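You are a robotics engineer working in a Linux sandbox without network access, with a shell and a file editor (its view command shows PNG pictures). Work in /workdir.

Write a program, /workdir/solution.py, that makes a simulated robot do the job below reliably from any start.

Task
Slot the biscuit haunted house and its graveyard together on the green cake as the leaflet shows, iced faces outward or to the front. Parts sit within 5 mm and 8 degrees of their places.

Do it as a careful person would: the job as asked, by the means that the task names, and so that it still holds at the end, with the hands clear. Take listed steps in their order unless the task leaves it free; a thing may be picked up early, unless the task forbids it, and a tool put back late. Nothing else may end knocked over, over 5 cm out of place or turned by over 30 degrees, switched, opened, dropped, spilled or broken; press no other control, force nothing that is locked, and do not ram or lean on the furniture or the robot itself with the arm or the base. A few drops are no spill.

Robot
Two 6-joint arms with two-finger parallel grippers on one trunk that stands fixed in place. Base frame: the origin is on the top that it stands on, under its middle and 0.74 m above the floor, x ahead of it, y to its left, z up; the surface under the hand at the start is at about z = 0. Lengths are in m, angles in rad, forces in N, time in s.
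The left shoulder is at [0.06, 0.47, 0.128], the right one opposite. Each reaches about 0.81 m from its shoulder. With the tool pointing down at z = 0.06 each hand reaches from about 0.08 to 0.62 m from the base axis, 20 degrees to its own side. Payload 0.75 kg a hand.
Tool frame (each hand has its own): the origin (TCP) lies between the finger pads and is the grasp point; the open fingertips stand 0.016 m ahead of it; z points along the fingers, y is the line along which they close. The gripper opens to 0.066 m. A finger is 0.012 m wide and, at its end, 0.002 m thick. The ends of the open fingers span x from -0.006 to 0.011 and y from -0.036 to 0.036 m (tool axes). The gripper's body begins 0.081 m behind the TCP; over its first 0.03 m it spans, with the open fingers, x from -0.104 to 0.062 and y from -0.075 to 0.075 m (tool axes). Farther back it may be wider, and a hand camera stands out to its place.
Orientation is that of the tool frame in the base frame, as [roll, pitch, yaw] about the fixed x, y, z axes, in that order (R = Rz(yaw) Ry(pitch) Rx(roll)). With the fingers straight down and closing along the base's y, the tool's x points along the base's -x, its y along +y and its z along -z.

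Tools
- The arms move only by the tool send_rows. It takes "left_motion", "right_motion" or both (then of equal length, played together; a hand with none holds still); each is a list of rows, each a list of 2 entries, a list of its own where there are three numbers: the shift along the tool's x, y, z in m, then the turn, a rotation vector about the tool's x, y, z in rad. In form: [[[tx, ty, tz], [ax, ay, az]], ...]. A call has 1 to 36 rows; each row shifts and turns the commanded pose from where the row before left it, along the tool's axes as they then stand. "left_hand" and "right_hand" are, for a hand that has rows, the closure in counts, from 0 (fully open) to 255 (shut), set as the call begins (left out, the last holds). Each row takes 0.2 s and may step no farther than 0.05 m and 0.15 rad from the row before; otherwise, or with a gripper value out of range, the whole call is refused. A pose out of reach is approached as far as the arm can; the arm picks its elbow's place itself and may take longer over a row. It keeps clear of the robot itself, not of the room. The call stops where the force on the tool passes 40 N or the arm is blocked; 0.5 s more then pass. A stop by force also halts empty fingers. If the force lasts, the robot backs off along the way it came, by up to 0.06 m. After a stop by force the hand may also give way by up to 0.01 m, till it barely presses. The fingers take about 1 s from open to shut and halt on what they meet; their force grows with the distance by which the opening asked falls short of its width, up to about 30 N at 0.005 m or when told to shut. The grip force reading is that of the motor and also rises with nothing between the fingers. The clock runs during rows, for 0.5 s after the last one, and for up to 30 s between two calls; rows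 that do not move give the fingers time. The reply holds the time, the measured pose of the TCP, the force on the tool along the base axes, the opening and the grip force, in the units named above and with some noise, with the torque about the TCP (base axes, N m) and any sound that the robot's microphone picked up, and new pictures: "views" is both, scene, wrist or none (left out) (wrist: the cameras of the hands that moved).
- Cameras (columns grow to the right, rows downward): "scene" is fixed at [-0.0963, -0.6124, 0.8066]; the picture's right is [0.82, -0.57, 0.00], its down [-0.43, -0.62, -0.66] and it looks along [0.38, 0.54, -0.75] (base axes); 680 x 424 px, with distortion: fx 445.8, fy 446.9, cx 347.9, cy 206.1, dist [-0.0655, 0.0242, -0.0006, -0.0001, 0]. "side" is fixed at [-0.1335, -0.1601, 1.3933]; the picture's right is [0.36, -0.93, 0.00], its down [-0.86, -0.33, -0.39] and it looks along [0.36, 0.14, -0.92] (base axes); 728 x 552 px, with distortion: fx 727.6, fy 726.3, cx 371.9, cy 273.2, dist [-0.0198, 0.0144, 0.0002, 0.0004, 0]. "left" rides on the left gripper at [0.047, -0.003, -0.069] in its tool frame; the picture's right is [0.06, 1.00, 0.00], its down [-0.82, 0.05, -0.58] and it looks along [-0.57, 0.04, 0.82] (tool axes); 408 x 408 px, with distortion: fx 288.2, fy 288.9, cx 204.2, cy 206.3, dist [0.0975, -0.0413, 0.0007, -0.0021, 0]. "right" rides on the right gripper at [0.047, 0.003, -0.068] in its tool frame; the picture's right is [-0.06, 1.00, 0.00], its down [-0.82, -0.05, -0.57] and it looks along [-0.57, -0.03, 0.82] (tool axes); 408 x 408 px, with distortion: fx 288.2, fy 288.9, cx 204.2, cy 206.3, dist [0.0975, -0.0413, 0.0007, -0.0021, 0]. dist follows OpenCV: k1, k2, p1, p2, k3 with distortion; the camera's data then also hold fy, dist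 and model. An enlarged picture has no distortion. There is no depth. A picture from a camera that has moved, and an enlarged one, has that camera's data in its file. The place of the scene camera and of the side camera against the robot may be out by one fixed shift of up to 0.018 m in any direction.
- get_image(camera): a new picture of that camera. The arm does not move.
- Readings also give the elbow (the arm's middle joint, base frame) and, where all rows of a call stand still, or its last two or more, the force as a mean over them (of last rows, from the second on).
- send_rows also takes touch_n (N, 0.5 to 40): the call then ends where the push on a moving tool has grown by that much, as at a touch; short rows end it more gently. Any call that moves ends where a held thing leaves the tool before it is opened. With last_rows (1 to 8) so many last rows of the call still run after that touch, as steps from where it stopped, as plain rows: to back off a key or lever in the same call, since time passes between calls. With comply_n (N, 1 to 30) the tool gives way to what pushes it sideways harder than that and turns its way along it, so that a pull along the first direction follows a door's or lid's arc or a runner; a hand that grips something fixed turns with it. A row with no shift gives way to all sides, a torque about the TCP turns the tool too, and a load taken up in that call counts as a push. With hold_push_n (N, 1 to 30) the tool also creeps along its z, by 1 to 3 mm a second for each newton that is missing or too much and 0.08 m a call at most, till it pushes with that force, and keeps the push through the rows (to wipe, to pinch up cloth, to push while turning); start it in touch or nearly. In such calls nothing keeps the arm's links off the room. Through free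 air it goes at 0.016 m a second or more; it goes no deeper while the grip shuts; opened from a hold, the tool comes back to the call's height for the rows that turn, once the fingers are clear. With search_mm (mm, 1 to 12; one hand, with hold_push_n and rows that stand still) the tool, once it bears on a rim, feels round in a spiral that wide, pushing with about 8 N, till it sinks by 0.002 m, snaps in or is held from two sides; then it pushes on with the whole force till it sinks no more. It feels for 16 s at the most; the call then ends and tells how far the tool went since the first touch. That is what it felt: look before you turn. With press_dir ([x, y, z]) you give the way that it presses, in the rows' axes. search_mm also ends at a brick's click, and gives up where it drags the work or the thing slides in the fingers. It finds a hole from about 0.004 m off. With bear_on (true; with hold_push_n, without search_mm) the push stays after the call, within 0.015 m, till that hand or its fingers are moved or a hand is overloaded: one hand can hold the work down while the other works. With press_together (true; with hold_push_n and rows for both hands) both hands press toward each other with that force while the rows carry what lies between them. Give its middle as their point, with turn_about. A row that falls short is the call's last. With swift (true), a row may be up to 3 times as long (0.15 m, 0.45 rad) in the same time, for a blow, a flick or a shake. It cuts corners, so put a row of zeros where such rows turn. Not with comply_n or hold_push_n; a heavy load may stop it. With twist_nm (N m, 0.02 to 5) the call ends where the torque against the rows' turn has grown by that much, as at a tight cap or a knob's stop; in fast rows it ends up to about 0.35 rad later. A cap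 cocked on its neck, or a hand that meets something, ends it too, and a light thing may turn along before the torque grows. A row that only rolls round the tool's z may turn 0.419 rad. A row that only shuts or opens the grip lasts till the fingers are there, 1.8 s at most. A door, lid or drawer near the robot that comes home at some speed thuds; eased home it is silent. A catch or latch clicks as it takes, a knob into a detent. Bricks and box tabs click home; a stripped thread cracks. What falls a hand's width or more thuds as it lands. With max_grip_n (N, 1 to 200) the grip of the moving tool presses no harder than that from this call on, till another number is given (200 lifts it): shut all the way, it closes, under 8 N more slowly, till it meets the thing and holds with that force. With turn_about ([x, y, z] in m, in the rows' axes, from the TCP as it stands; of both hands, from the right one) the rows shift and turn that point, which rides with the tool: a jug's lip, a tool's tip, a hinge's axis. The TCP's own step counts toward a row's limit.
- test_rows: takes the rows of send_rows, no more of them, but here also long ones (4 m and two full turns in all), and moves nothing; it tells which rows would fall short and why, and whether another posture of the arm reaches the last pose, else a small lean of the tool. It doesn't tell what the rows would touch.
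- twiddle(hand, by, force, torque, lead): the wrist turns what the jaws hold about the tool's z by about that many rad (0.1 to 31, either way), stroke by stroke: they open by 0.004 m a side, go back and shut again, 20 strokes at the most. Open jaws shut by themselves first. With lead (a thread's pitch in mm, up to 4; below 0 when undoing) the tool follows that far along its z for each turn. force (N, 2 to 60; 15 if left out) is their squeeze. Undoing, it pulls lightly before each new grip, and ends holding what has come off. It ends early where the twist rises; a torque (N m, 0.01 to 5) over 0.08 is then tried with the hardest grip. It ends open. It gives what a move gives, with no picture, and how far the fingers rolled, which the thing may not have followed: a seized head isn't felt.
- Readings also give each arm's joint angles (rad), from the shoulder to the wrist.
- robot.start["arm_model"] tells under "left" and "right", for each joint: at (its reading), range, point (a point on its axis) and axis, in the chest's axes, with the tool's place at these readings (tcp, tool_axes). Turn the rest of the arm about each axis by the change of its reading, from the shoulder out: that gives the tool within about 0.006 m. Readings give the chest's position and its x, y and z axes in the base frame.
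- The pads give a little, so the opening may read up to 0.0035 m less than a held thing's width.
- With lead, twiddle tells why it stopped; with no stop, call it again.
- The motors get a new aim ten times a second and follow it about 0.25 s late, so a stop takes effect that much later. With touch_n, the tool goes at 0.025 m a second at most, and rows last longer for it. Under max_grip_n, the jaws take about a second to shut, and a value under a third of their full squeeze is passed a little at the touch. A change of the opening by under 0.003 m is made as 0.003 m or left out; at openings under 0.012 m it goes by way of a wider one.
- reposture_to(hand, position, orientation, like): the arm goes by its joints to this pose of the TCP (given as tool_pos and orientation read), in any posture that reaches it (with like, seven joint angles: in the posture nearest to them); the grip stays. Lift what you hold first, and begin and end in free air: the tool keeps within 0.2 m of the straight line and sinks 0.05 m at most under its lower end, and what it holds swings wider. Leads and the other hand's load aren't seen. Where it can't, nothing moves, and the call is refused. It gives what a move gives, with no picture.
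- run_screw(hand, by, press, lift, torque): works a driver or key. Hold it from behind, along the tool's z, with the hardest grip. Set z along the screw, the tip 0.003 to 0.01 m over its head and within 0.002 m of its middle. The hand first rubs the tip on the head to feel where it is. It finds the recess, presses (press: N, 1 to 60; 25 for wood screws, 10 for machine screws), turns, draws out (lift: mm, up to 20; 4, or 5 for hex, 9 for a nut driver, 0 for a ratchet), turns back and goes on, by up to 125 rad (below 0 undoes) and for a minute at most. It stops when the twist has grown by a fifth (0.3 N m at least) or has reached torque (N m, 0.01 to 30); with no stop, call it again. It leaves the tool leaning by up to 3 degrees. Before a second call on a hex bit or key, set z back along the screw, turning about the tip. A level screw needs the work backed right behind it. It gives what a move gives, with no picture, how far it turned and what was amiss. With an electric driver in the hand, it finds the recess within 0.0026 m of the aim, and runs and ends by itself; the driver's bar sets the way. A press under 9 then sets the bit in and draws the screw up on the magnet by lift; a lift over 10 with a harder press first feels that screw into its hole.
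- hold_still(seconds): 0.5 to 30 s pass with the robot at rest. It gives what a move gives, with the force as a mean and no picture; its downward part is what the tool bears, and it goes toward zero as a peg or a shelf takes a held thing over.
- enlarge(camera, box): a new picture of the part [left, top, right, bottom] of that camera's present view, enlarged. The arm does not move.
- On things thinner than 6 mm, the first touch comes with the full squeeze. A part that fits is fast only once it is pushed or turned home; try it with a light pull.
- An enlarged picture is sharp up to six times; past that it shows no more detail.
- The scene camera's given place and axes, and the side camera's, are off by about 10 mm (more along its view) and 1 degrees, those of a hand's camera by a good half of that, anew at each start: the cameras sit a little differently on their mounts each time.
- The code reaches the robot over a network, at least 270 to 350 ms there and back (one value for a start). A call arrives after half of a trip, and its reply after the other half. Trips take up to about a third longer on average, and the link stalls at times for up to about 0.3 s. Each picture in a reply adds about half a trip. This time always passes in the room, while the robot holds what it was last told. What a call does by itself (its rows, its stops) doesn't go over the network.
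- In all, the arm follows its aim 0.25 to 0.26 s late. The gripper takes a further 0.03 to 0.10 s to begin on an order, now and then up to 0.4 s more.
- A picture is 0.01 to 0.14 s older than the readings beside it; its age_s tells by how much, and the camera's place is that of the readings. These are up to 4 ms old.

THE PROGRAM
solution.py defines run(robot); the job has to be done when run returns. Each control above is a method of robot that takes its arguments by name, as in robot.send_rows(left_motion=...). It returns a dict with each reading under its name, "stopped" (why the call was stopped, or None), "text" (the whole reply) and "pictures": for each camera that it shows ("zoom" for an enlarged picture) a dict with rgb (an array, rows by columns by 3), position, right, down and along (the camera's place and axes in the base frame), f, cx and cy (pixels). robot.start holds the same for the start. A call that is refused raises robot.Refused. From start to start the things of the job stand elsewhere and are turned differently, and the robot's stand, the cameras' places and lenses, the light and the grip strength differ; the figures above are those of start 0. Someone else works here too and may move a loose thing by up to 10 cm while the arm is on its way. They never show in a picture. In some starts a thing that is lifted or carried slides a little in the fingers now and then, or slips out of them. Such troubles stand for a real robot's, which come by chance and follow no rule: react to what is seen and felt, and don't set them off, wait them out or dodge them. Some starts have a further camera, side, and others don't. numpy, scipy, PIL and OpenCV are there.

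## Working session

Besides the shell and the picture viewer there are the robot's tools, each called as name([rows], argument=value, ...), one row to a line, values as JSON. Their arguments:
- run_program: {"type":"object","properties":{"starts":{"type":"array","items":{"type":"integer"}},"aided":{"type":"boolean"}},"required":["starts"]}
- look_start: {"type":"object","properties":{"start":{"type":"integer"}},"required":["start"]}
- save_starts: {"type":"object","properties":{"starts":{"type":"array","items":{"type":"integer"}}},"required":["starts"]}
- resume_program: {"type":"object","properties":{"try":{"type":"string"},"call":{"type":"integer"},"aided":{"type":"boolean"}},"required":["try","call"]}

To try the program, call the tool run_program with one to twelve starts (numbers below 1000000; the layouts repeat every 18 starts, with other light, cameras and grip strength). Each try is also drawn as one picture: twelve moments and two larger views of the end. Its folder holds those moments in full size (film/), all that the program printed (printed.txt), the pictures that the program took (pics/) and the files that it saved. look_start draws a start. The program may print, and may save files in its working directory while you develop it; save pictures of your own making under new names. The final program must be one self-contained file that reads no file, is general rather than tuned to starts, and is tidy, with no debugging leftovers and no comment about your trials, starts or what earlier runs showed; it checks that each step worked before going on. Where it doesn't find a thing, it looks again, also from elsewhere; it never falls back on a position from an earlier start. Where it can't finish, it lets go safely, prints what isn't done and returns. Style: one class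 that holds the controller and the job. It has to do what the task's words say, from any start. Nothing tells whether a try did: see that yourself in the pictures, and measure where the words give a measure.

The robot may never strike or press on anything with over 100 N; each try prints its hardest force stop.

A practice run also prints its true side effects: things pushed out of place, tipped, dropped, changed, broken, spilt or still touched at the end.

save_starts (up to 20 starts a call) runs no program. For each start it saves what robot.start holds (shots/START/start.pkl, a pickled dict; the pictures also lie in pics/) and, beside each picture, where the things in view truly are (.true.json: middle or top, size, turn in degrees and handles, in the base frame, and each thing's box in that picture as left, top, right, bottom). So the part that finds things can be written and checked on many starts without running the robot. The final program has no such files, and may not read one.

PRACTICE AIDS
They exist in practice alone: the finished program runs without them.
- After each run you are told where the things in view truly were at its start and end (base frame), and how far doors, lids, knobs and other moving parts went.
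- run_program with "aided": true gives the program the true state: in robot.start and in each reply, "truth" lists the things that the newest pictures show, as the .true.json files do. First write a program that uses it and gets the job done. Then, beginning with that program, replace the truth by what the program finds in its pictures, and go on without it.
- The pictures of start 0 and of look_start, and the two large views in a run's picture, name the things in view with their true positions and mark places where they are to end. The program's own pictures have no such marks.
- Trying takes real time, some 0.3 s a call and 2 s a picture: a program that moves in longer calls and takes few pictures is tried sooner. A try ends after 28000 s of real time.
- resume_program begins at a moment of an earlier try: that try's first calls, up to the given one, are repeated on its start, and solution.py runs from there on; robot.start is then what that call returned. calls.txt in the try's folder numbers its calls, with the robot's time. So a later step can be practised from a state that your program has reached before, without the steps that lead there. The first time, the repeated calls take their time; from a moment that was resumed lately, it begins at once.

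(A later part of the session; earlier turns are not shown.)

run_program(starts=[300010,320009,340008,360007,380013,400012,420004,440006,459990,480014,500016,520005])

```text
start 300010: the program ran to its end; ended at 2331 s after 1079 calls; force stops 0; side effects: none; picture: runs/070_start300010/film.png
truly, at the start (base frame, m): gingerbread house front middle [0.44, 0.359, 0.078], turned -90.0 degrees; gingerbread side wall middle [0.29, 0.421, 0.047], turned -90.0 degrees; gingerbread side wall middle [0.29, 0.297, 0.047], turned -90.0 degrees; split tree biscuit middle [0.365, 0.419, 0.057], turned -90.0 degrees; pointed tree biscuit middle [0.365, 0.299, 0.055], turned -90.0 degrees; ghost biscuit middle [0.22, 0.267, 0.041], turned -90.0 degrees; gravestone biscuit middle [0.22, 0.455, 0.035], turned -90.0 degrees; gravestone biscuit middle [0.22, 0.393, 0.035], turned -90.0 degrees; gravestone biscuit middle [0.22, 0.331, 0.035], turned -90.0 degrees; plain gingerbread gable middle [0.45, -0.27, 0.078], turned -90.0 degrees; bat biscuit middle [0.285, -0.27, 0.041], turned -90.0 degrees; roof biscuit middle [0.34, -0.27, 0.053], turned -90.0 degrees; roof biscuit middle [0.395, -0.27, 0.053], turned -90.0 degrees; sugar pumpkin middle [0.225, -0.46, 0.023], turned 39.0 degrees; fence biscuit middle [0.23, -0.185, 0.032], turned -90.0 degrees; fence biscuit middle [0.23, -0.278, 0.032], turned -90.0 degrees
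truly, at the end (base frame, m): gingerbread house front middle [0.329, 0.095, 0.078], turned -90.0 degrees; gingerbread side wall middle [0.38, 0.143, 0.047], turned -180.0 degrees; gingerbread side wall middle [0.38, 0.047, 0.047], turned 0.0 degrees; split tree biscuit middle [0.392, -0.05, 0.057], turned -90.0 degrees; pointed tree biscuit middle [0.392, -0.05, 0.071], turned 0.0 degrees; ghost biscuit middle [0.288, 0.15, 0.041], turned -89.0 degrees; gravestone biscuit middle [0.31, -0.072, 0.035], turned -89.0 degrees; gravestone biscuit middle [0.31, -0.012, 0.035], turned -91.0 degrees; gravestone biscuit middle [0.258, -0.045, 0.035], turned -90.0 degrees; plain gingerbread gable middle [0.43, 0.095, 0.078], turned -90.0 degrees; bat biscuit middle [0.379, 0.095, 0.161], turned 0.0 degrees; roof biscuit middle [0.379, 0.056, 0.116], turned 0.0 degrees; roof biscuit middle [0.379, 0.135, 0.116], turned -180.0 degrees; sugar pumpkin middle [0.286, 0.045, 0.029], turned -85.0 degrees; fence biscuit middle [0.246, 0.158, 0.032], turned -90.0 degrees; fence biscuit middle [0.246, 0.032, 0.032], turned -89.0 degrees
side wall: it does not go in
pumpkin: it does not go in
The house and its graveyard are built.

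start 320009: the program ran to its end; ended at 2745 s after 1190 calls; force stops 0; side effects: none; picture: runs/070_start320009/film.png
truly, at the start (base frame, m): gingerbread house front middle [0.469, 0.375, 0.078], turned -86.0 degrees; gingerbread side wall middle [0.315, 0.426, 0.047], turned -86.0 degrees; gingerbread side wall middle [0.324, 0.303, 0.047], turned -86.0 degrees; split tree biscuit middle [0.39, 0.43, 0.057], turned -86.0 degrees; pointed tree biscuit middle [0.399, 0.31, 0.055], turned -86.0 degrees; ghost biscuit middle [0.257, 0.268, 0.041], turned -86.0 degrees; gravestone biscuit middle [0.243, 0.455, 0.035], turned -86.0 degrees; gravestone biscuit middle [0.248, 0.393, 0.035], turned -86.0 degrees; gravestone biscuit middle [0.252, 0.332, 0.035], turned -86.0 degrees; plain gingerbread gable middle [0.431, -0.323, 0.078], turned -87.0 degrees; bat biscuit middle [0.266, -0.332, 0.041], turned -87.0 degrees; roof biscuit middle [0.321, -0.329, 0.053], turned -87.0 degrees; roof biscuit middle [0.376, -0.326, 0.053], turned -87.0 degrees; sugar pumpkin middle [0.561, -0.306, 0.023], turned 15.0 degrees; fence biscuit middle [0.206, -0.25, 0.032], turned -87.0 degrees; fence biscuit middle [0.211, -0.343, 0.032], turned -87.0 degrees
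truly, at the end (base frame, m): gingerbread house front middle [0.33, 0.045, 0.078], turned -90.0 degrees; gingerbread side wall middle [0.38, -0.003, 0.047], turned 0.0 degrees; gingerbread side wall middle [0.38, 0.093, 0.047], turned 180.0 degrees; split tree biscuit middle [0.392, -0.1, 0.057], turned -89.0 degrees; pointed tree biscuit middle [0.392, -0.1, 0.071], turned -179.0 degrees; ghost biscuit middle [0.288, 0.1, 0.041], turned -90.0 degrees; gravestone biscuit middle [0.31, -0.122, 0.035], turned -89.0 degrees; gravestone biscuit middle [0.258, -0.095, 0.035], turned -90.0 degrees; gravestone biscuit middle [0.31, -0.062, 0.035], turned -90.0 degrees; plain gingerbread gable middle [0.43, 0.045, 0.078], turned -90.0 degrees; bat biscuit middle [0.38, 0.045, 0.161], turned -180.0 degrees; roof biscuit middle [0.379, 0.084, 0.116], turned -180.0 degrees; roof biscuit middle [0.381, 0.006, 0.116], turned 0.0 degrees; sugar pumpkin middle [0.287, -0.005, 0.029], turned -62.0 degrees; fence biscuit middle [0.246, 0.108, 0.032], turned -90.0 degrees; fence biscuit middle [0.246, -0.018, 0.032], turned -90.0 degrees
plain gable: it does not go in
roof: the left arm has no free way
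gravestone: it does not go in
The house and its graveyard are built.

start 340008: the program ran to its end; ended at 2452 s after 1097 calls; force stops 0; side effects: none; picture: runs/070_start340008/film.png
truly, at the start (base frame, m): gingerbread house front middle [0.426, 0.371, 0.078], turned -89.0 degrees; gingerbread side wall middle [0.275, 0.431, 0.047], turned -89.0 degrees; gingerbread side wall middle [0.277, 0.307, 0.047], turned -89.0 degrees; split tree biscuit middle [0.35, 0.43, 0.057], turned -89.0 degrees; pointed tree biscuit middle [0.352, 0.31, 0.055], turned -89.0 degrees; ghost biscuit middle [0.207, 0.277, 0.041], turned -89.0 degrees; gravestone biscuit middle [0.205, 0.465, 0.035], turned -89.0 degrees; gravestone biscuit middle [0.206, 0.403, 0.035], turned -89.0 degrees; gravestone biscuit middle [0.206, 0.341, 0.035], turned -89.0 degrees; plain gingerbread gable middle [0.45, -0.27, 0.078], turned -90.0 degrees; bat biscuit middle [0.285, -0.27, 0.041], turned -90.0 degrees; roof biscuit middle [0.34, -0.27, 0.053], turned -90.0 degrees; roof biscuit middle [0.395, -0.27, 0.053], turned -90.0 degrees; sugar pumpkin middle [0.252, -0.434, 0.023], turned 173.0 degrees; fence biscuit middle [0.23, -0.185, 0.032], turned -90.0 degrees; fence biscuit middle [0.23, -0.278, 0.032], turned -90.0 degrees
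truly, at the end (base frame, m): gingerbread house front middle [0.33, 0.095, 0.078], turned -90.0 degrees; gingerbread side wall middle [0.38, 0.143, 0.047], turned -180.0 degrees; gingerbread side wall middle [0.38, 0.047, 0.047], turned 0.0 degrees; split tree biscuit middle [0.392, -0.05, 0.057], turned -90.0 degrees; pointed tree biscuit middle [0.392, -0.05, 0.071], turned 0.0 degrees; ghost biscuit middle [0.288, 0.15, 0.041], turned -89.0 degrees; gravestone biscuit middle [0.31, -0.012, 0.035], turned -90.0 degrees; gravestone biscuit middle [0.31, -0.072, 0.035], turned -89.0 degrees; gravestone biscuit middle [0.258, -0.045, 0.035], turned -89.0 degrees; plain gingerbread gable middle [0.43, 0.095, 0.078], turned -90.0 degrees; bat biscuit middle [0.38, 0.095, 0.161], turned 0.0 degrees; roof biscuit middle [0.379, 0.056, 0.116], turned 0.0 degrees; roof biscuit middle [0.379, 0.134, 0.116], turned 180.0 degrees; sugar pumpkin middle [0.286, 0.045, 0.029], turned -145.0 degrees; fence biscuit middle [0.245, 0.158, 0.032], turned -90.0 degrees; fence biscuit middle [0.246, 0.032, 0.032], turned -90.0 degrees
side wall: it does not go in
gravestone: it does not go in
The house and its graveyard are built.

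start 360007: the program ran to its end; ended at 2909 s after 1306 calls; force stops 0; side effects: none; picture: runs/070_start360007/film.png
truly, at the start (base frame, m): gingerbread house front middle [0.427, 0.371, 0.078], turned -84.0 degrees; gingerbread side wall middle [0.272, 0.417, 0.047], turned -84.0 degrees; gingerbread side wall middle [0.284, 0.294, 0.047], turned -84.0 degrees; split tree biscuit middle [0.346, 0.423, 0.057], turned -84.0 degrees; pointed tree biscuit middle [0.358, 0.303, 0.055], turned -84.0 degrees; ghost biscuit middle [0.217, 0.257, 0.041], turned -84.0 degrees; gravestone biscuit middle [0.198, 0.444, 0.035], turned -84.0 degrees; gravestone biscuit middle [0.205, 0.382, 0.035], turned -84.0 degrees; gravestone biscuit middle [0.211, 0.321, 0.035], turned -84.0 degrees; plain gingerbread gable middle [0.516, -0.356, 0.078], turned -91.0 degrees; bat biscuit middle [0.351, -0.353, 0.041], turned -91.0 degrees; roof biscuit middle [0.406, -0.354, 0.053], turned -91.0 degrees; roof biscuit middle [0.461, -0.355, 0.053], turned -91.0 degrees; sugar pumpkin middle [0.052, -0.099, 0.023], turned 41.0 degrees; fence biscuit middle [0.297, -0.267, 0.032], turned -91.0 degrees; fence biscuit middle [0.295, -0.36, 0.032], turned -91.0 degrees
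truly, at the end (base frame, m): gingerbread house front middle [0.33, 0.045, 0.078], turned -90.0 degrees; gingerbread side wall middle [0.38, -0.003, 0.047], turned 0.0 degrees; gingerbread side wall middle [0.38, 0.093, 0.047], turned -180.0 degrees; split tree biscuit middle [0.392, -0.1, 0.057], turned -90.0 degrees; pointed tree biscuit middle [0.392, -0.099, 0.071], turned 1.0 degrees; ghost biscuit middle [0.288, 0.1, 0.041], turned -90.0 degrees; gravestone biscuit middle [0.31, -0.062, 0.035], turned -91.0 degrees; gravestone biscuit middle [0.31, -0.122, 0.035], turned -90.0 degrees; gravestone biscuit middle [0.258, -0.095, 0.035], turned -91.0 degrees; plain gingerbread gable middle [0.43, 0.045, 0.078], turned -90.0 degrees; bat biscuit middle [0.38, 0.045, 0.161], turned 0.0 degrees; roof biscuit middle [0.379, 0.084, 0.116], turned -180.0 degrees; roof biscuit middle [0.38, 0.006, 0.116], turned 0.0 degrees; sugar pumpkin middle [0.286, -0.005, 0.029], turned -62.0 degrees; fence biscuit middle [0.246, 0.108, 0.032], turned -90.0 degrees; fence biscuit middle [0.246, -0.018, 0.032], turned -91.0 degrees
side wall: it does not go in
gravestone: no grip takes it there
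gravestone: it does not go in
ghost: it does not go in
fence: it does not go in
The house and its graveyard are built.

start 380013: the program ran to its end; ended at 2576 s after 1144 calls; force stops 0; side effects: none; picture: runs/070_start380013/film.png
truly, at the start (base frame, m): gingerbread house front middle [0.407, 0.485, 0.078], turned -87.0 degrees; gingerbread side wall middle [0.254, 0.54, 0.047], turned -87.0 degrees; gingerbread side wall middle [0.26, 0.416, 0.047], turned -87.0 degrees; split tree biscuit middle [0.329, 0.541, 0.057], turned -87.0 degrees; pointed tree biscuit middle [0.335, 0.422, 0.055], turned -87.0 degrees; ghost biscuit middle [0.192, 0.382, 0.041], turned -87.0 degrees; gravestone biscuit middle [0.182, 0.57, 0.035], turned -87.0 degrees; gravestone biscuit middle [0.186, 0.508, 0.035], turned -87.0 degrees; gravestone biscuit middle [0.189, 0.446, 0.035], turned -87.0 degrees; plain gingerbread gable middle [0.462, -0.208, 0.078], turned -92.0 degrees; bat biscuit middle [0.298, -0.202, 0.041], turned -92.0 degrees; roof biscuit middle [0.352, -0.204, 0.053], turned -92.0 degrees; roof biscuit middle [0.407, -0.206, 0.053], turned -92.0 degrees; sugar pumpkin middle [0.069, -0.161, 0.023], turned 105.0 degrees; fence biscuit middle [0.246, -0.114, 0.032], turned -92.0 degrees; fence biscuit middle [0.242, -0.207, 0.032], turned -92.0 degrees
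truly, at the end (base frame, m): gingerbread house front middle [0.33, 0.195, 0.078], turned -90.0 degrees; gingerbread side wall middle [0.38, 0.147, 0.047], turned 0.0 degrees; gingerbread side wall middle [0.38, 0.243, 0.047], turned 180.0 degrees; split tree biscuit middle [0.392, 0.05, 0.057], turned -90.0 degrees; pointed tree biscuit middle [0.392, 0.05, 0.071], turned 0.0 degrees; ghost biscuit middle [0.288, 0.25, 0.041], turned -90.0 degrees; gravestone biscuit middle [0.31, 0.088, 0.035], turned -90.0 degrees; gravestone biscuit middle [0.258, 0.055, 0.035], turned -90.0 degrees; gravestone biscuit middle [0.31, 0.028, 0.035], turned -90.0 degrees; plain gingerbread gable middle [0.43, 0.195, 0.078], turned -90.0 degrees; bat biscuit middle [0.38, 0.194, 0.161], turned 0.0 degrees; roof biscuit middle [0.379, 0.155, 0.116], turned 0.0 degrees; roof biscuit middle [0.379, 0.234, 0.116], turned -180.0 degrees; sugar pumpkin middle [0.286, 0.146, 0.029], turned -156.0 degrees; fence biscuit middle [0.246, 0.258, 0.032], turned -90.0 degrees; fence biscuit middle [0.246, 0.132, 0.032], turned -90.0 degrees
side wall: it does not go in
split tree: it does not go in
The house and its graveyard are built.

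start 400012: the program ran to its end; ended at 2447 s after 1098 calls; force stops 0; side effects: none; picture: runs/070_start400012/film.png
truly, at the start (base frame, m): gingerbread house front middle [0.433, 0.496, 0.078], turned -92.0 degrees; gingerbread side wall middle [0.286, 0.565, 0.047], turned -92.0 degrees; gingerbread side wall middle [0.281, 0.441, 0.047], turned -92.0 degrees; split tree biscuit middle [0.361, 0.56, 0.057], turned -92.0 degrees; pointed tree biscuit middle [0.356, 0.44, 0.055], turned -92.0 degrees; ghost biscuit middle [0.209, 0.414, 0.041], turned -92.0 degrees; gravestone biscuit middle [0.218, 0.602, 0.035], turned -92.0 degrees; gravestone biscuit middle [0.215, 0.54, 0.035], turned -92.0 degrees; gravestone biscuit middle [0.212, 0.478, 0.035], turned -92.0 degrees; plain gingerbread gable middle [0.431, -0.166, 0.078], turned -93.0 degrees; bat biscuit middle [0.266, -0.159, 0.041], turned -93.0 degrees; roof biscuit middle [0.321, -0.161, 0.053], turned -93.0 degrees; roof biscuit middle [0.376, -0.164, 0.053], turned -93.0 degrees; sugar pumpkin middle [0.319, -0.308, 0.012], turned 38.0 degrees; fence biscuit middle [0.215, -0.071, 0.032], turned -93.0 degrees; fence biscuit middle [0.211, -0.164, 0.032], turned -93.0 degrees
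truly, at the end (base frame, m): gingerbread house front middle [0.33, 0.195, 0.078], turned -90.0 degrees; gingerbread side wall middle [0.38, 0.147, 0.047], turned 0.0 degrees; gingerbread side wall middle [0.38, 0.243, 0.047], turned 180.0 degrees; split tree biscuit middle [0.392, 0.05, 0.057], turned -90.0 degrees; pointed tree biscuit middle [0.393, 0.05, 0.071], turned 180.0 degrees; ghost biscuit middle [0.288, 0.25, 0.041], turned -90.0 degrees; gravestone biscuit middle [0.31, 0.088, 0.035], turned -90.0 degrees; gravestone biscuit middle [0.258, 0.055, 0.035], turned -90.0 degrees; gravestone biscuit middle [0.31, 0.028, 0.035], turned -90.0 degrees; plain gingerbread gable middle [0.43, 0.195, 0.078], turned -90.0 degrees; bat biscuit middle [0.38, 0.195, 0.161], turned 0.0 degrees; roof biscuit middle [0.38, 0.156, 0.116], turned 0.0 degrees; roof biscuit middle [0.379, 0.234, 0.116], turned 180.0 degrees; sugar pumpkin middle [0.286, 0.146, 0.029], turned -146.0 degrees; fence biscuit middle [0.246, 0.258, 0.032], turned -90.0 degrees; fence biscuit middle [0.246, 0.132, 0.032], turned -90.0 degrees
side wall: it does not go in
pumpkin: the right arm cannot reach there
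The house and its graveyard are built.

start 420004: the program ran to its end; ended at 2902 s after 1269 calls; force stops 0; side effects: none; picture: runs/070_start420004/film.png
truly, at the start (base frame, m): gingerbread house front middle [0.43, 0.385, 0.078], turned -81.0 degrees; gingerbread side wall middle [0.272, 0.422, 0.047], turned -81.0 degrees; gingerbread side wall middle [0.291, 0.3, 0.047], turned -81.0 degrees; split tree biscuit middle [0.346, 0.432, 0.057], turned -81.0 degrees; pointed tree biscuit middle [0.365, 0.314, 0.055], turned -81.0 degrees; ghost biscuit middle [0.227, 0.259, 0.041], turned -81.0 degrees; gravestone biscuit middle [0.197, 0.445, 0.035], turned -81.0 degrees; gravestone biscuit middle [0.207, 0.384, 0.035], turned -81.0 degrees; gravestone biscuit middle [0.217, 0.322, 0.035], turned -81.0 degrees; plain gingerbread gable middle [0.474, -0.35, 0.078], turned -87.0 degrees; bat biscuit middle [0.309, -0.359, 0.041], turned -87.0 degrees; roof biscuit middle [0.364, -0.356, 0.053], turned -87.0 degrees; roof biscuit middle [0.419, -0.353, 0.053], turned -87.0 degrees; sugar pumpkin middle [0.097, -0.108, 0.023], turned -31.0 degrees; fence biscuit middle [0.249, -0.277, 0.032], turned -87.0 degrees; fence biscuit middle [0.255, -0.37, 0.032], turned -87.0 degrees
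truly, at the end (base frame, m): gingerbread house front middle [0.28, 0.045, 0.078], turned -90.0 degrees; gingerbread side wall middle [0.33, 0.093, 0.047], turned -180.0 degrees; gingerbread side wall middle [0.33, -0.003, 0.047], turned 0.0 degrees; split tree biscuit middle [0.342, -0.1, 0.057], turned -90.0 degrees; pointed tree biscuit middle [0.342, -0.1, 0.071], turned -180.0 degrees; ghost biscuit middle [0.238, 0.1, 0.041], turned -89.0 degrees; gravestone biscuit middle [0.26, -0.062, 0.035], turned -91.0 degrees; gravestone biscuit middle [0.26, -0.122, 0.035], turned -91.0 degrees; gravestone biscuit middle [0.208, -0.095, 0.035], turned -90.0 degrees; plain gingerbread gable middle [0.38, 0.045, 0.078], turned -90.0 degrees; bat biscuit middle [0.33, 0.045, 0.161], turned 0.0 degrees; roof biscuit middle [0.331, 0.006, 0.116], turned 0.0 degrees; roof biscuit middle [0.329, 0.084, 0.116], turned -180.0 degrees; sugar pumpkin middle [0.236, -0.006, 0.029], turned 164.0 degrees; fence biscuit middle [0.196, 0.108, 0.032], turned -90.0 degrees; fence biscuit middle [0.196, -0.018, 0.032], turned -91.0 degrees
side wall: it does not go in
pumpkin: it has shifted in the fingers
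The house and its graveyard are built.

start 440006: the program ran to its end; ended at 1200 s after 517 calls; force stops 0; side effects: none; picture: runs/070_start440006/film.png
truly, at the start (base frame, m): gingerbread house front middle [0.424, 0.461, 0.078], turned -89.0 degrees; gingerbread side wall middle [0.273, 0.521, 0.047], turned -89.0 degrees; gingerbread side wall middle [0.275, 0.397, 0.047], turned -89.0 degrees; split tree biscuit middle [0.348, 0.52, 0.057], turned -89.0 degrees; pointed tree biscuit middle [0.35, 0.4, 0.055], turned -89.0 degrees; ghost biscuit middle [0.205, 0.366, 0.041], turned -89.0 degrees; gravestone biscuit middle [0.203, 0.554, 0.035], turned -89.0 degrees; gravestone biscuit middle [0.203, 0.492, 0.035], turned -89.0 degrees; gravestone biscuit middle [0.204, 0.43, 0.035], turned -89.0 degrees; plain gingerbread gable middle [0.388, -0.229, 0.078], turned -91.0 degrees; bat biscuit middle [0.223, -0.226, 0.041], turned -91.0 degrees; roof biscuit middle [0.278, -0.227, 0.053], turned -91.0 degrees; roof biscuit middle [0.333, -0.228, 0.053], turned -91.0 degrees; sugar pumpkin middle [0.553, -0.242, 0.023], turned -162.0 degrees; fence biscuit middle [0.17, -0.139, 0.032], turned -91.0 degrees; fence biscuit middle [0.168, -0.232, 0.032], turned -91.0 degrees
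truly, at the end (base frame, m): gingerbread house front middle [0.28, 0.145, 0.078], turned -90.0 degrees; gingerbread side wall middle [0.33, 0.097, 0.047], turned 0.0 degrees; gingerbread side wall middle [0.33, 0.193, 0.047], turned -180.0 degrees; split tree biscuit middle [0.348, 0.52, 0.057], turned -89.0 degrees; pointed tree biscuit middle [0.35, 0.4, 0.055], turned -89.0 degrees; ghost biscuit middle [0.205, 0.366, 0.041], turned -89.0 degrees; gravestone biscuit middle [0.203, 0.554, 0.035], turned -89.0 degrees; gravestone biscuit middle [0.203, 0.492, 0.035], turned -89.0 degrees; gravestone biscuit middle [0.204, 0.43, 0.035], turned -89.0 degrees; plain gingerbread gable middle [0.38, 0.145, 0.078], turned -90.0 degrees; bat biscuit middle [0.26, -0.16, 0.09], turned -77.0 degrees; roof biscuit middle [0.278, -0.227, 0.053], turned -91.0 degrees; roof biscuit middle [0.333, -0.228, 0.053], turned -91.0 degrees; sugar pumpkin middle [0.553, -0.242, 0.023], turned -162.0 degrees; fence biscuit middle [0.17, -0.139, 0.032], turned -91.0 degrees; fence biscuit middle [0.168, -0.232, 0.032], turned -91.0 degrees
bat: it has slipped out of the fingers
bat: it is nowhere to be seen
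Not in place: split tree, pointed tree, gravestone, gravestone, gravestone, ghost, roof, roof, bat, fence, fence, pumpkin

start 459990: the program ran to its end; ended at 2362 s after 1076 calls; force stops 0; side effects: none; picture: runs/070_start459990/film.png
truly, at the start (base frame, m): gingerbread house front middle [0.432, 0.345, 0.078], turned -91.0 degrees; gingerbread side wall middle [0.283, 0.41, 0.047], turned -91.0 degrees; gingerbread side wall middle [0.281, 0.286, 0.047], turned -91.0 degrees; split tree biscuit middle [0.358, 0.406, 0.057], turned -91.0 degrees; pointed tree biscuit middle [0.356, 0.286, 0.055], turned -91.0 degrees; ghost biscuit middle [0.211, 0.257, 0.041], turned -91.0 degrees; gravestone biscuit middle [0.214, 0.445, 0.035], turned -91.0 degrees; gravestone biscuit middle [0.213, 0.383, 0.035], turned -91.0 degrees; gravestone biscuit middle [0.212, 0.321, 0.035], turned -91.0 degrees; plain gingerbread gable middle [0.45, -0.32, 0.078], turned -90.0 degrees; bat biscuit middle [0.285, -0.32, 0.041], turned -90.0 degrees; roof biscuit middle [0.34, -0.32, 0.053], turned -90.0 degrees; roof biscuit middle [0.395, -0.32, 0.053], turned -90.0 degrees; sugar pumpkin middle [0.304, -0.503, 0.023], turned -19.0 degrees; fence biscuit middle [0.23, -0.235, 0.032], turned -90.0 degrees; fence biscuit middle [0.23, -0.328, 0.032], turned -90.0 degrees
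truly, at the end (base frame, m): gingerbread house front middle [0.33, 0.045, 0.078], turned -90.0 degrees; gingerbread side wall middle [0.38, 0.093, 0.047], turned -180.0 degrees; gingerbread side wall middle [0.38, -0.003, 0.047], turned 0.0 degrees; split tree biscuit middle [0.392, -0.1, 0.057], turned -90.0 degrees; pointed tree biscuit middle [0.392, -0.1, 0.071], turned 1.0 degrees; ghost biscuit middle [0.288, 0.1, 0.041], turned -89.0 degrees; gravestone biscuit middle [0.31, -0.062, 0.035], turned -90.0 degrees; gravestone biscuit middle [0.31, -0.122, 0.035], turned -90.0 degrees; gravestone biscuit middle [0.258, -0.095, 0.035], turned -90.0 degrees; plain gingerbread gable middle [0.43, 0.045, 0.078], turned -90.0 degrees; bat biscuit middle [0.38, 0.045, 0.161], turned -180.0 degrees; roof biscuit middle [0.379, 0.084, 0.116], turned -180.0 degrees; roof biscuit middle [0.379, 0.005, 0.116], turned 0.0 degrees; sugar pumpkin middle [0.286, -0.005, 0.029], turned 63.0 degrees; fence biscuit middle [0.246, 0.108, 0.032], turned -90.0 degrees; fence biscuit middle [0.246, -0.018, 0.032], turned -90.0 degrees
fence: it does not go in
The house and its graveyard are built.

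start 480014: the program ran to its end; ended at 2503 s after 1096 calls; force stops 0; side effects: none; picture: runs/070_start480014/film.png
truly, at the start (base frame, m): gingerbread house front middle [0.442, 0.475, 0.078], turned -93.0 degrees; gingerbread side wall middle [0.295, 0.544, 0.047], turned -93.0 degrees; gingerbread side wall middle [0.289, 0.42, 0.047], turned -93.0 degrees; split tree biscuit middle [0.37, 0.538, 0.057], turned -93.0 degrees; pointed tree biscuit middle [0.364, 0.418, 0.055], turned -93.0 degrees; ghost biscuit middle [0.218, 0.393, 0.041], turned -93.0 degrees; gravestone biscuit middle [0.227, 0.581, 0.035], turned -93.0 degrees; gravestone biscuit middle [0.224, 0.519, 0.035], turned -93.0 degrees; gravestone biscuit middle [0.221, 0.457, 0.035], turned -93.0 degrees; plain gingerbread gable middle [0.382, -0.164, 0.078], turned -76.0 degrees; bat biscuit middle [0.222, -0.205, 0.041], turned -76.0 degrees; roof biscuit middle [0.275, -0.192, 0.053], turned -76.0 degrees; roof biscuit middle [0.329, -0.178, 0.053], turned -76.0 degrees; sugar pumpkin middle [0.241, -0.376, 0.018], turned 147.0 degrees; fence biscuit middle [0.148, -0.137, 0.032], turned -76.0 degrees; fence biscuit middle [0.171, -0.227, 0.032], turned -76.0 degrees
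truly, at the end (base frame, m): gingerbread house front middle [0.33, 0.195, 0.078], turned -90.0 degrees; gingerbread side wall middle [0.38, 0.243, 0.047], turned -180.0 degrees; gingerbread side wall middle [0.38, 0.147, 0.047], turned 0.0 degrees; split tree biscuit middle [0.392, 0.05, 0.057], turned -90.0 degrees; pointed tree biscuit middle [0.392, 0.05, 0.071], turned 180.0 degrees; ghost biscuit middle [0.288, 0.25, 0.041], turned -90.0 degrees; gravestone biscuit middle [0.31, 0.088, 0.035], turned -90.0 degrees; gravestone biscuit middle [0.31, 0.028, 0.035], turned -90.0 degrees; gravestone biscuit middle [0.258, 0.055, 0.035], turned -90.0 degrees; plain gingerbread gable middle [0.43, 0.195, 0.078], turned -90.0 degrees; bat biscuit middle [0.379, 0.194, 0.161], turned 1.0 degrees; roof biscuit middle [0.38, 0.234, 0.116], turned -180.0 degrees; roof biscuit middle [0.379, 0.155, 0.116], turned 0.0 degrees; sugar pumpkin middle [0.286, 0.145, 0.029], turned 30.0 degrees; fence biscuit middle [0.246, 0.258, 0.032], turned -90.0 degrees; fence biscuit middle [0.246, 0.132, 0.032], turned -90.0 degrees
fence: it does not go in
The house and its graveyard are built.

start 500016: the program ran to its end; ended at 2439 s after 1131 calls; force stops 0; side effects: none; picture: runs/070_start500016/film.png
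truly, at the start (base frame, m): gingerbread house front middle [0.411, 0.385, 0.078], turned -96.0 degrees; gingerbread side wall middle [0.269, 0.463, 0.047], turned -96.0 degrees; gingerbread side wall middle [0.255, 0.34, 0.047], turned -96.0 degrees; split tree biscuit middle [0.344, 0.453, 0.057], turned -96.0 degrees; pointed tree biscuit middle [0.33, 0.334, 0.055], turned -96.0 degrees; ghost biscuit middle [0.182, 0.318, 0.041], turned -96.0 degrees; gravestone biscuit middle [0.204, 0.505, 0.035], turned -96.0 degrees; gravestone biscuit middle [0.197, 0.444, 0.035], turned -96.0 degrees; gravestone biscuit middle [0.19, 0.382, 0.035], turned -96.0 degrees; plain gingerbread gable middle [0.431, -0.3, 0.078], turned -82.0 degrees; bat biscuit middle [0.268, -0.324, 0.041], turned -82.0 degrees; roof biscuit middle [0.322, -0.316, 0.053], turned -82.0 degrees; roof biscuit middle [0.376, -0.308, 0.053], turned -82.0 degrees; sugar pumpkin middle [0.05, -0.143, 0.023], turned 106.0 degrees; fence biscuit middle [0.201, -0.248, 0.032], turned -82.0 degrees; fence biscuit middle [0.214, -0.34, 0.032], turned -82.0 degrees
truly, at the end (base frame, m): gingerbread house front middle [0.33, 0.095, 0.078], turned -90.0 degrees; gingerbread side wall middle [0.38, 0.047, 0.047], turned 0.0 degrees; gingerbread side wall middle [0.38, 0.143, 0.047], turned -180.0 degrees; split tree biscuit middle [0.392, -0.05, 0.057], turned -90.0 degrees; pointed tree biscuit middle [0.392, -0.05, 0.071], turned 180.0 degrees; ghost biscuit middle [0.288, 0.15, 0.041], turned -89.0 degrees; gravestone biscuit middle [0.258, -0.045, 0.035], turned -89.0 degrees; gravestone biscuit middle [0.31, -0.012, 0.035], turned -91.0 degrees; gravestone biscuit middle [0.31, -0.072, 0.035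], turned -91.0 degrees; plain gingerbread gable middle [0.43, 0.095, 0.078], turned -90.0 degrees; bat biscuit middle [0.38, 0.095, 0.161], turned -180.0 degrees; roof biscuit middle [0.379, 0.056, 0.116], turned 0.0 degrees; roof biscuit middle [0.38, 0.134, 0.116], turned -180.0 degrees; sugar pumpkin middle [0.286, 0.045, 0.029], turned -152.0 degrees; fence biscuit middle [0.246, 0.158, 0.032], turned -90.0 degrees; fence biscuit middle [0.246, 0.032, 0.032], turned -90.0 degrees
split tree: it has shifted in the fingers
The house and its graveyard are built.

start 520005: the program ran to its end; ended at 2396 s after 1076 calls; force stops 0; side effects: none; picture: runs/070_start520005/film.png
truly, at the start (base frame, m): gingerbread house front middle [0.394, 0.355, 0.078], turned -104.0 degrees; gingerbread side wall middle [0.264, 0.452, 0.047], turned -104.0 degrees; gingerbread side wall middle [0.233, 0.332, 0.047], turned -104.0 degrees; split tree biscuit middle [0.336, 0.431, 0.057], turned -104.0 degrees; pointed tree biscuit middle [0.307, 0.315, 0.055], turned -104.0 degrees; ghost biscuit middle [0.158, 0.32, 0.041], turned -104.0 degrees; gravestone biscuit middle [0.204, 0.502, 0.035], turned -104.0 degrees; gravestone biscuit middle [0.189, 0.442, 0.035], turned -104.0 degrees; gravestone biscuit middle [0.174, 0.382, 0.035], turned -104.0 degrees; plain gingerbread gable middle [0.472, -0.3, 0.078], turned -87.0 degrees; bat biscuit middle [0.307, -0.308, 0.041], turned -87.0 degrees; roof biscuit middle [0.362, -0.305, 0.053], turned -87.0 degrees; roof biscuit middle [0.417, -0.303, 0.053], turned -87.0 degrees; sugar pumpkin middle [0.016, -0.194, 0.023], turned -13.0 degrees; fence biscuit middle [0.248, -0.226, 0.032], turned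 -87.0 degrees; fence biscuit middle [0.253, -0.319, 0.032], turned -87.0 degrees
truly, at the end (base frame, m): gingerbread house front middle [0.329, 0.095, 0.078], turned -90.0 degrees; gingerbread side wall middle [0.38, 0.047, 0.047], turned 1.0 degrees; gingerbread side wall middle [0.38, 0.143, 0.047], turned -180.0 degrees; split tree biscuit middle [0.392, -0.05, 0.057], turned -90.0 degrees; pointed tree biscuit middle [0.392, -0.05, 0.071], turned 0.0 degrees; ghost biscuit middle [0.288, 0.15, 0.041], turned -88.0 degrees; gravestone biscuit middle [0.31, -0.012, 0.035], turned -91.0 degrees; gravestone biscuit middle [0.31, -0.072, 0.035], turned -90.0 degrees; gravestone biscuit middle [0.258, -0.045, 0.035], turned -89.0 degrees; plain gingerbread gable middle [0.43, 0.095, 0.078], turned -90.0 degrees; bat biscuit middle [0.38, 0.095, 0.161], turned 0.0 degrees; roof biscuit middle [0.38, 0.134, 0.116], turned -180.0 degrees; roof biscuit middle [0.379, 0.056, 0.116], turned 0.0 degrees; sugar pumpkin middle [0.286, 0.045, 0.029], turned 107.0 degrees; fence biscuit middle [0.246, 0.158, 0.032], turned -90.0 degrees; fence biscuit middle [0.246, 0.032, 0.032], turned -90.0 degrees
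gravestone: it does not go in
The house and its graveyard are built.
```

View /workdir/runs/070_start440006/film.png

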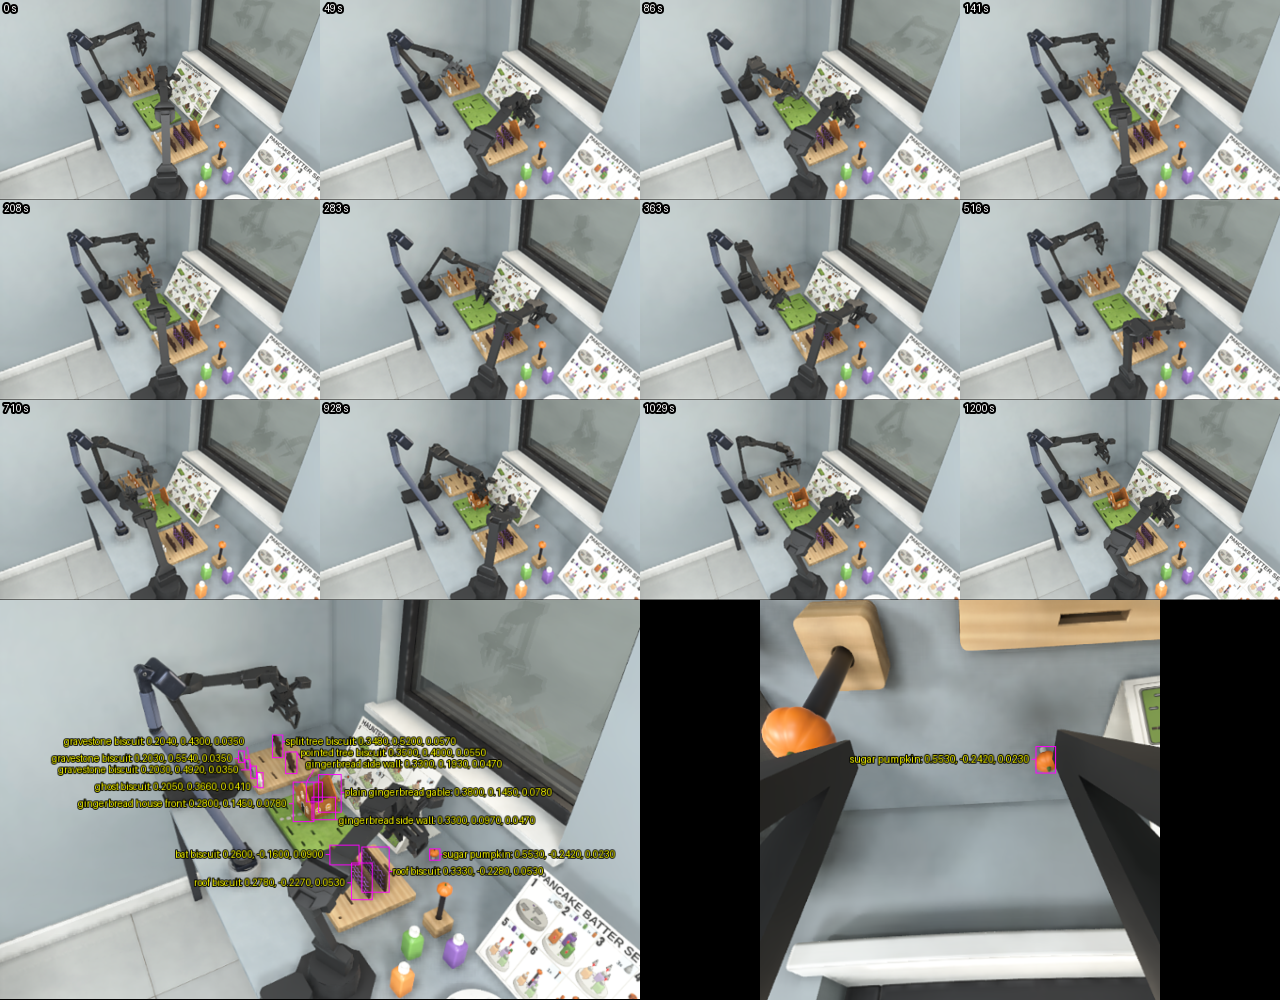

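```bash
cd /workdir/runs/070_start440006; ls; wc -l calls.txt; sed -n 440,520p calls.txt | cut -c1-220; ls pics | tail -30
```

```text
calls.txt
film
film.png
pics
printed.txt
solution.py
517 calls.txt
440 999.2 s send_rows
441 1000.8 s send_rows
442 1002.6 s send_rows
443 1002.9 s enlarge
444 1003.9 s test_rows
445 1012.0 s send_rows
446 1014.7 s send_rows
447 1015.0 s enlarge
448 1015.9 s test_rows
449 1021.9 s send_rows
450 1022.2 s enlarge
451 1022.7 s test_rows
452 1028.7 s send_rows
453 1029.2 s enlarge
454 1030.2 s test_rows
455 1038.2 s send_rows
456 1043.0 s send_rows
457 1043.3 s enlarge
458 1043.8 s test_rows
459 1051.8 s send_rows
460 1055.6 s send_rows
461 1056.0 s enlarge
462 1056.8 s test_rows
463 1062.2 s send_rows
464 1062.5 s enlarge
465 1063.0 s test_rows
466 1068.7 s send_rows
467 1069.0 s enlarge
468 1069.8 s test_rows
469 1074.8 s send_rows
470 1075.2 s enlarge
471 1075.6 s test_rows
472 1080.4 s send_rows
473 1080.7 s enlarge
474 1081.7 s test_rows
475 1089.8 s send_rows
476 1093.2 s send_rows
477 1093.5 s enlarge
478 1094.0 s test_rows
479 1102.0 s send_rows
480 1103.6 s send_rows
481 1103.9 s enlarge
482 1104.8 s test_rows
483 1109.8 s send_rows
484 1110.1 s enlarge
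485 1110.6 s test_rows
486 1116.4 s send_rows
487 1116.7 s enlarge
488 1117.6 s test_rows
489 1124.6 s send_rows
490 1124.9 s enlarge
491 1125.4 s test_rows
492 1133.4 s send_rows
493 1135.8 s send_rows
494 1136.2 s enlarge
495 1137.0 s test_rows
496 1145.0 s send_rows
497 1150.4 s send_rows
498 1150.8 s enlarge
499 1151.2 s test_rows
500 1159.3 s send_rows
501 1161.3 s send_rows
502 1161.6 s enlarge
503 1162.4 s test_rows
504 1168.6 s send_rows
505 1168.9 s enlarge
506 1169.4 s test_rows
507 1175.6 s send_rows
508 1175.9 s enlarge
509 1176.7 s test_rows
510 1181.1 s send_rows
511 1181.5 s enlarge
512 1181.9 s test_rows
513 1189.1 s send_rows
514 1189.5 s enlarge
515 1190.2 s test_rows
516 1198.2 s send_rows
517 1199.8 s send_rows
517_zoom.json
517_zoom.png
520_zoom.json
520_zoom.png
523_zoom.json
523_zoom.png
528_zoom.json
528_zoom.png
532_zoom.json
532_zoom.png
535_zoom.json
535_zoom.png
538_zoom.json
538_zoom.png
541_zoom.json
541_zoom.png
545_zoom.json
545_zoom.png
550_zoom.json
550_zoom.png
554_zoom.json
554_zoom.png
557_zoom.json
557_zoom.png
560_zoom.json
560_zoom.png
563_zoom.json
563_zoom.png
566_zoom.json
566_zoom.png
```

```bash
cd /workdir/runs; grep -l "slipped" */printed.txt | while read f; do echo "$f: $(grep -i slipped $f | cut -c1-100 | tr '\n' ';')"; done | tail -30; grep -n -B14 -A22 "TROUBLE bat" 064_start126014/log.txt | cut -c1-200
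```

```text
041_start23/printed.txt: pumpkin: it has slipped out of the fingers;
042_start52/printed.txt: pumpkin: it has slipped out of the fingers;
055_start105/printed.txt: roof: it has slipped out of the fingers;roof: it has slipped out of the fingers;roof: it has slipped out of the fingers;fence: it has slipped out of the fingers;fence: it has slipped out of the fingers;fence: it has slipped out of the fingers;
055_start106/printed.txt: side wall: it has slipped out of the fingers;
055_start108/printed.txt: gravestone: it has slipped out of the fingers;gravestone: it has slipped out of the fingers;gravestone: it has slipped out of the fingers;
055_start115/printed.txt: roof: it has slipped out of the fingers;roof: it has slipped out of the fingers;roof: it has slipped out of the fingers;pointed tree: it has slipped out of the fingers;gravestone: it has slipped out of the fingers;
058_start124/printed.txt: ghost: it has slipped out of the fingers;
061_start143/printed.txt: bat: it has slipped out of the fingers;roof: it has slipped out of the fingers;
061_start148/printed.txt: ghost: it has slipped out of the fingers;
063_start0/printed.txt: plain gable: it has slipped out of the fingers;side wall: it has slipped out of the fingers;gravestone: it has slipped out of the fingers;fence: it has slipped out of the fingers;
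063_start1/printed.txt: roof: it has slipped out of the fingers;fence: it has slipped out of the fingers;
063_start152/printed.txt: split tree: it has slipped out of the fingers;
064_start126014/printed.txt: bat: it has slipped out of the fingers;
064_start54010/printed.txt: fence: it has slipped out of the fingers;
070_start440006/printed.txt: bat: it has slipped out of the fingers;
293-422 PLACED side wall 0.89 [ 0.03 -0.27 -0.46 -1.07  0.63 -0.13]
294-422 ===== bat
295-422 plan bat 2.984 left  [-2.24 52.16  0.  ] [ 0.69 -0.72  0.  ]
296-433 phase 3 10.267 True
297-433 travel right [[350, -360, 260]]
298-436 travel left [[229, -178, 114]]
299-439 rack right 0.75 154 [-0.94  0.57  0.    0.    0.   -7.15]
300-439 fit bat [np.float64(0.74)] 69 [-0.04  0.05 -0.37  0.2   0.15  0.02]
301-440 settled left 1 [ 0.32 -1.    1.35  2.94  0.06  4.65]
302-446 settled left 4 [ 0.02 -0.55 -0.71 -1.19 -4.    0.84]
303-447 run-up 10.1
304-449 closed bat 5.7 3.9
305-451 TEXT ['stopped in row 7 (left hand): the held thing left the tool; the commanded pose is now the measured one']
306-451 stop left stopped in row 7 (left hand): the held thing left the tool;  [(4.4, 0.1), (65.5, 0.0)]
307:458 TROUBLE bat it has slipped out of the fingers
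308-458 plan bat 2.633 left  [-3.78 54.71  0.  ] [ 0.73 -0.69  0.  ]
309-461 phase 0 10.362 True
310-461 travel left [[228, -175, 113]]
311-463 rack right 0.83 181 [ 0.39 -0.09  0.    0.    0.    0.24]
312-463 fit bat [np.float64(0.77)] 66 [-0.02  0.02  1.05 -0.74  0.2   0.03]
313-464 settled left 1 [-0.54  0.02  0.93  2.34 -3.26 -3.88]
314-469 settled left 3 [-0.56 -0.12 -1.05  6.57  0.4   1.51]
315-470 run-up 10.4
316-472 closed bat 6.0 3.7
317-475 lifted 6.0 3.8
318-475 travel left [[227, -203, 195], [325, 143, 247]]
319-477 vantage right 8.127 0.227 38 95
320-477 vantage right 5.029 0.217 22 39
321-477 travel right [[190, 39, 292], [229, 62, 247]]
322-481 travel right [[352, 18, 259]]
323-485 true up right 0.79 66 [ 0.4  -2.48 -0.82 -0.46 -0.52  0.48]
324-485 true up right 0.84 73 [-0.06 -0.26  0.49  0.55  0.25 -0.13]
325-485 fit house front [np.float64(0.77)] 425 [ 0.19 -0.09 -0.03  0.33  0.11 -0.  ]
326-485 fit plain gable [np.float64(0.88)] 416 [-0.61 -0.07 -0.06  0.23  0.2   0.32]
327-485 fit bat [np.float64(0.66), np.float64(0.66)] 402 [ 0.21  1.24  1.81 -1.09 -1.42  1.16]
328-485 grip 3.1 [ 1.2  -1.1   1.15]
329-486 settled left 0 [ 1.59 -0.21  0.3  -0.22  2.22  3.12]
```

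```bash
cd /workdir/runs/070_start440006; sed -n 405,442p calls.txt | tr '\n' ';'; echo; ls pics | grep png | tr '\n' ' ' | tail -c 900; echo; ls film; cat /workdir/dev/show.py
```

```text
405 938.4 s send_rows;406 938.7 s enlarge;407 940.5 s send_rows;408 940.9 s test_rows;409 943.5 s send_rows;410 943.8 s enlarge;411 945.6 s send_rows;412 947.2 s send_rows;413 948.8 s send_rows;414 950.3 s send_rows;415 951.3 s send_rows;416 951.6 s test_rows;417 957.3 s send_rows;418 957.6 s test_rows;419 964.0 s send_rows;420 964.3 s get_image;421 964.8 s test_rows;422 967.8 s send_rows;423 969.0 s send_rows;424 970.2 s send_rows;425 971.5 s send_rows;426 971.8 s test_rows;427 974.6 s send_rows;428 976.9 s send_rows;429 977.4 s test_rows;430 980.2 s send_rows;431 981.5 s hold_still;432 982.8 s hold_still;433 984.1 s hold_still;434 985.5 s hold_still;435 986.8 s hold_still;436 988.1 s hold_still;437 989.4 s hold_still;438 990.7 s hold_still;439 991.2 s test_rows;440 999.2 s send_rows;441 1000.8 s send_rows;442 1002.6 s send_rows;
png 151_left.png 158_right.png 161_right.png 165_right.png 169_right.png 172_right.png 175_right.png 179_right.png 182_right.png 185_right.png 188_right.png 196_left.png 199_right.png 222_right.png 238_zoom.png 241_zoom.png 245_zoom.png 254_zoom.png 256_zoom.png 260_zoom.png 264_zoom.png 288_left.png 305_zoom.png 310_zoom.png 314_zoom.png 324_zoom.png 327_zoom.png 332_zoom.png 345_left.png 361_zoom.png 366_zoom.png 370_zoom.png 374_zoom.png 384_zoom.png 386_zoom.png 393_zoom.png 397_zoom.png 416_left.png 433_zoom.png 436_zoom.png 440_zoom.png 446_zoom.png 450_zoom.png 454_zoom.png 458_zoom.png 468_left.png 492_zoom.png 496_zoom.png 499_zoom.png 503_zoom.png 507_zoom.png 511_zoom.png 514_zoom.png 517_zoom.png 520_zoom.png 523_zoom.png 528_zoom.png 532_zoom.png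 535_zoom.png 538_zoom.png 541_zoom.png 545_zoom.png 550_zoom.png 554_zoom.png 557_zoom.png 560_zoom.png 563_zoom.png 566_zoom.png 
00_0s.png
01_49s.png
02_86s.png
03_141s.png
04_208s.png
05_283s.png
06_363s.png
07_516s.png
08_710s.png
09_928s.png
10_1029s.png
11_1200s.png
# show.py run first last [scale] [cols] [name]
from lib import *
a=sys.argv;k=int(a[4]) if len(a)>4 else 1;cols=int(a[5]) if len(a)>5 else 4
ims=[im for d in kept(a[1]) if int(a[2])<=d['call']<=int(a[3]) and (len(a)<7 or a[6] in d['name']) for im in shown(d,k,k>1)]
print(len(ims));save('/tmp/a.png',tile(ims[:20],cols))
```

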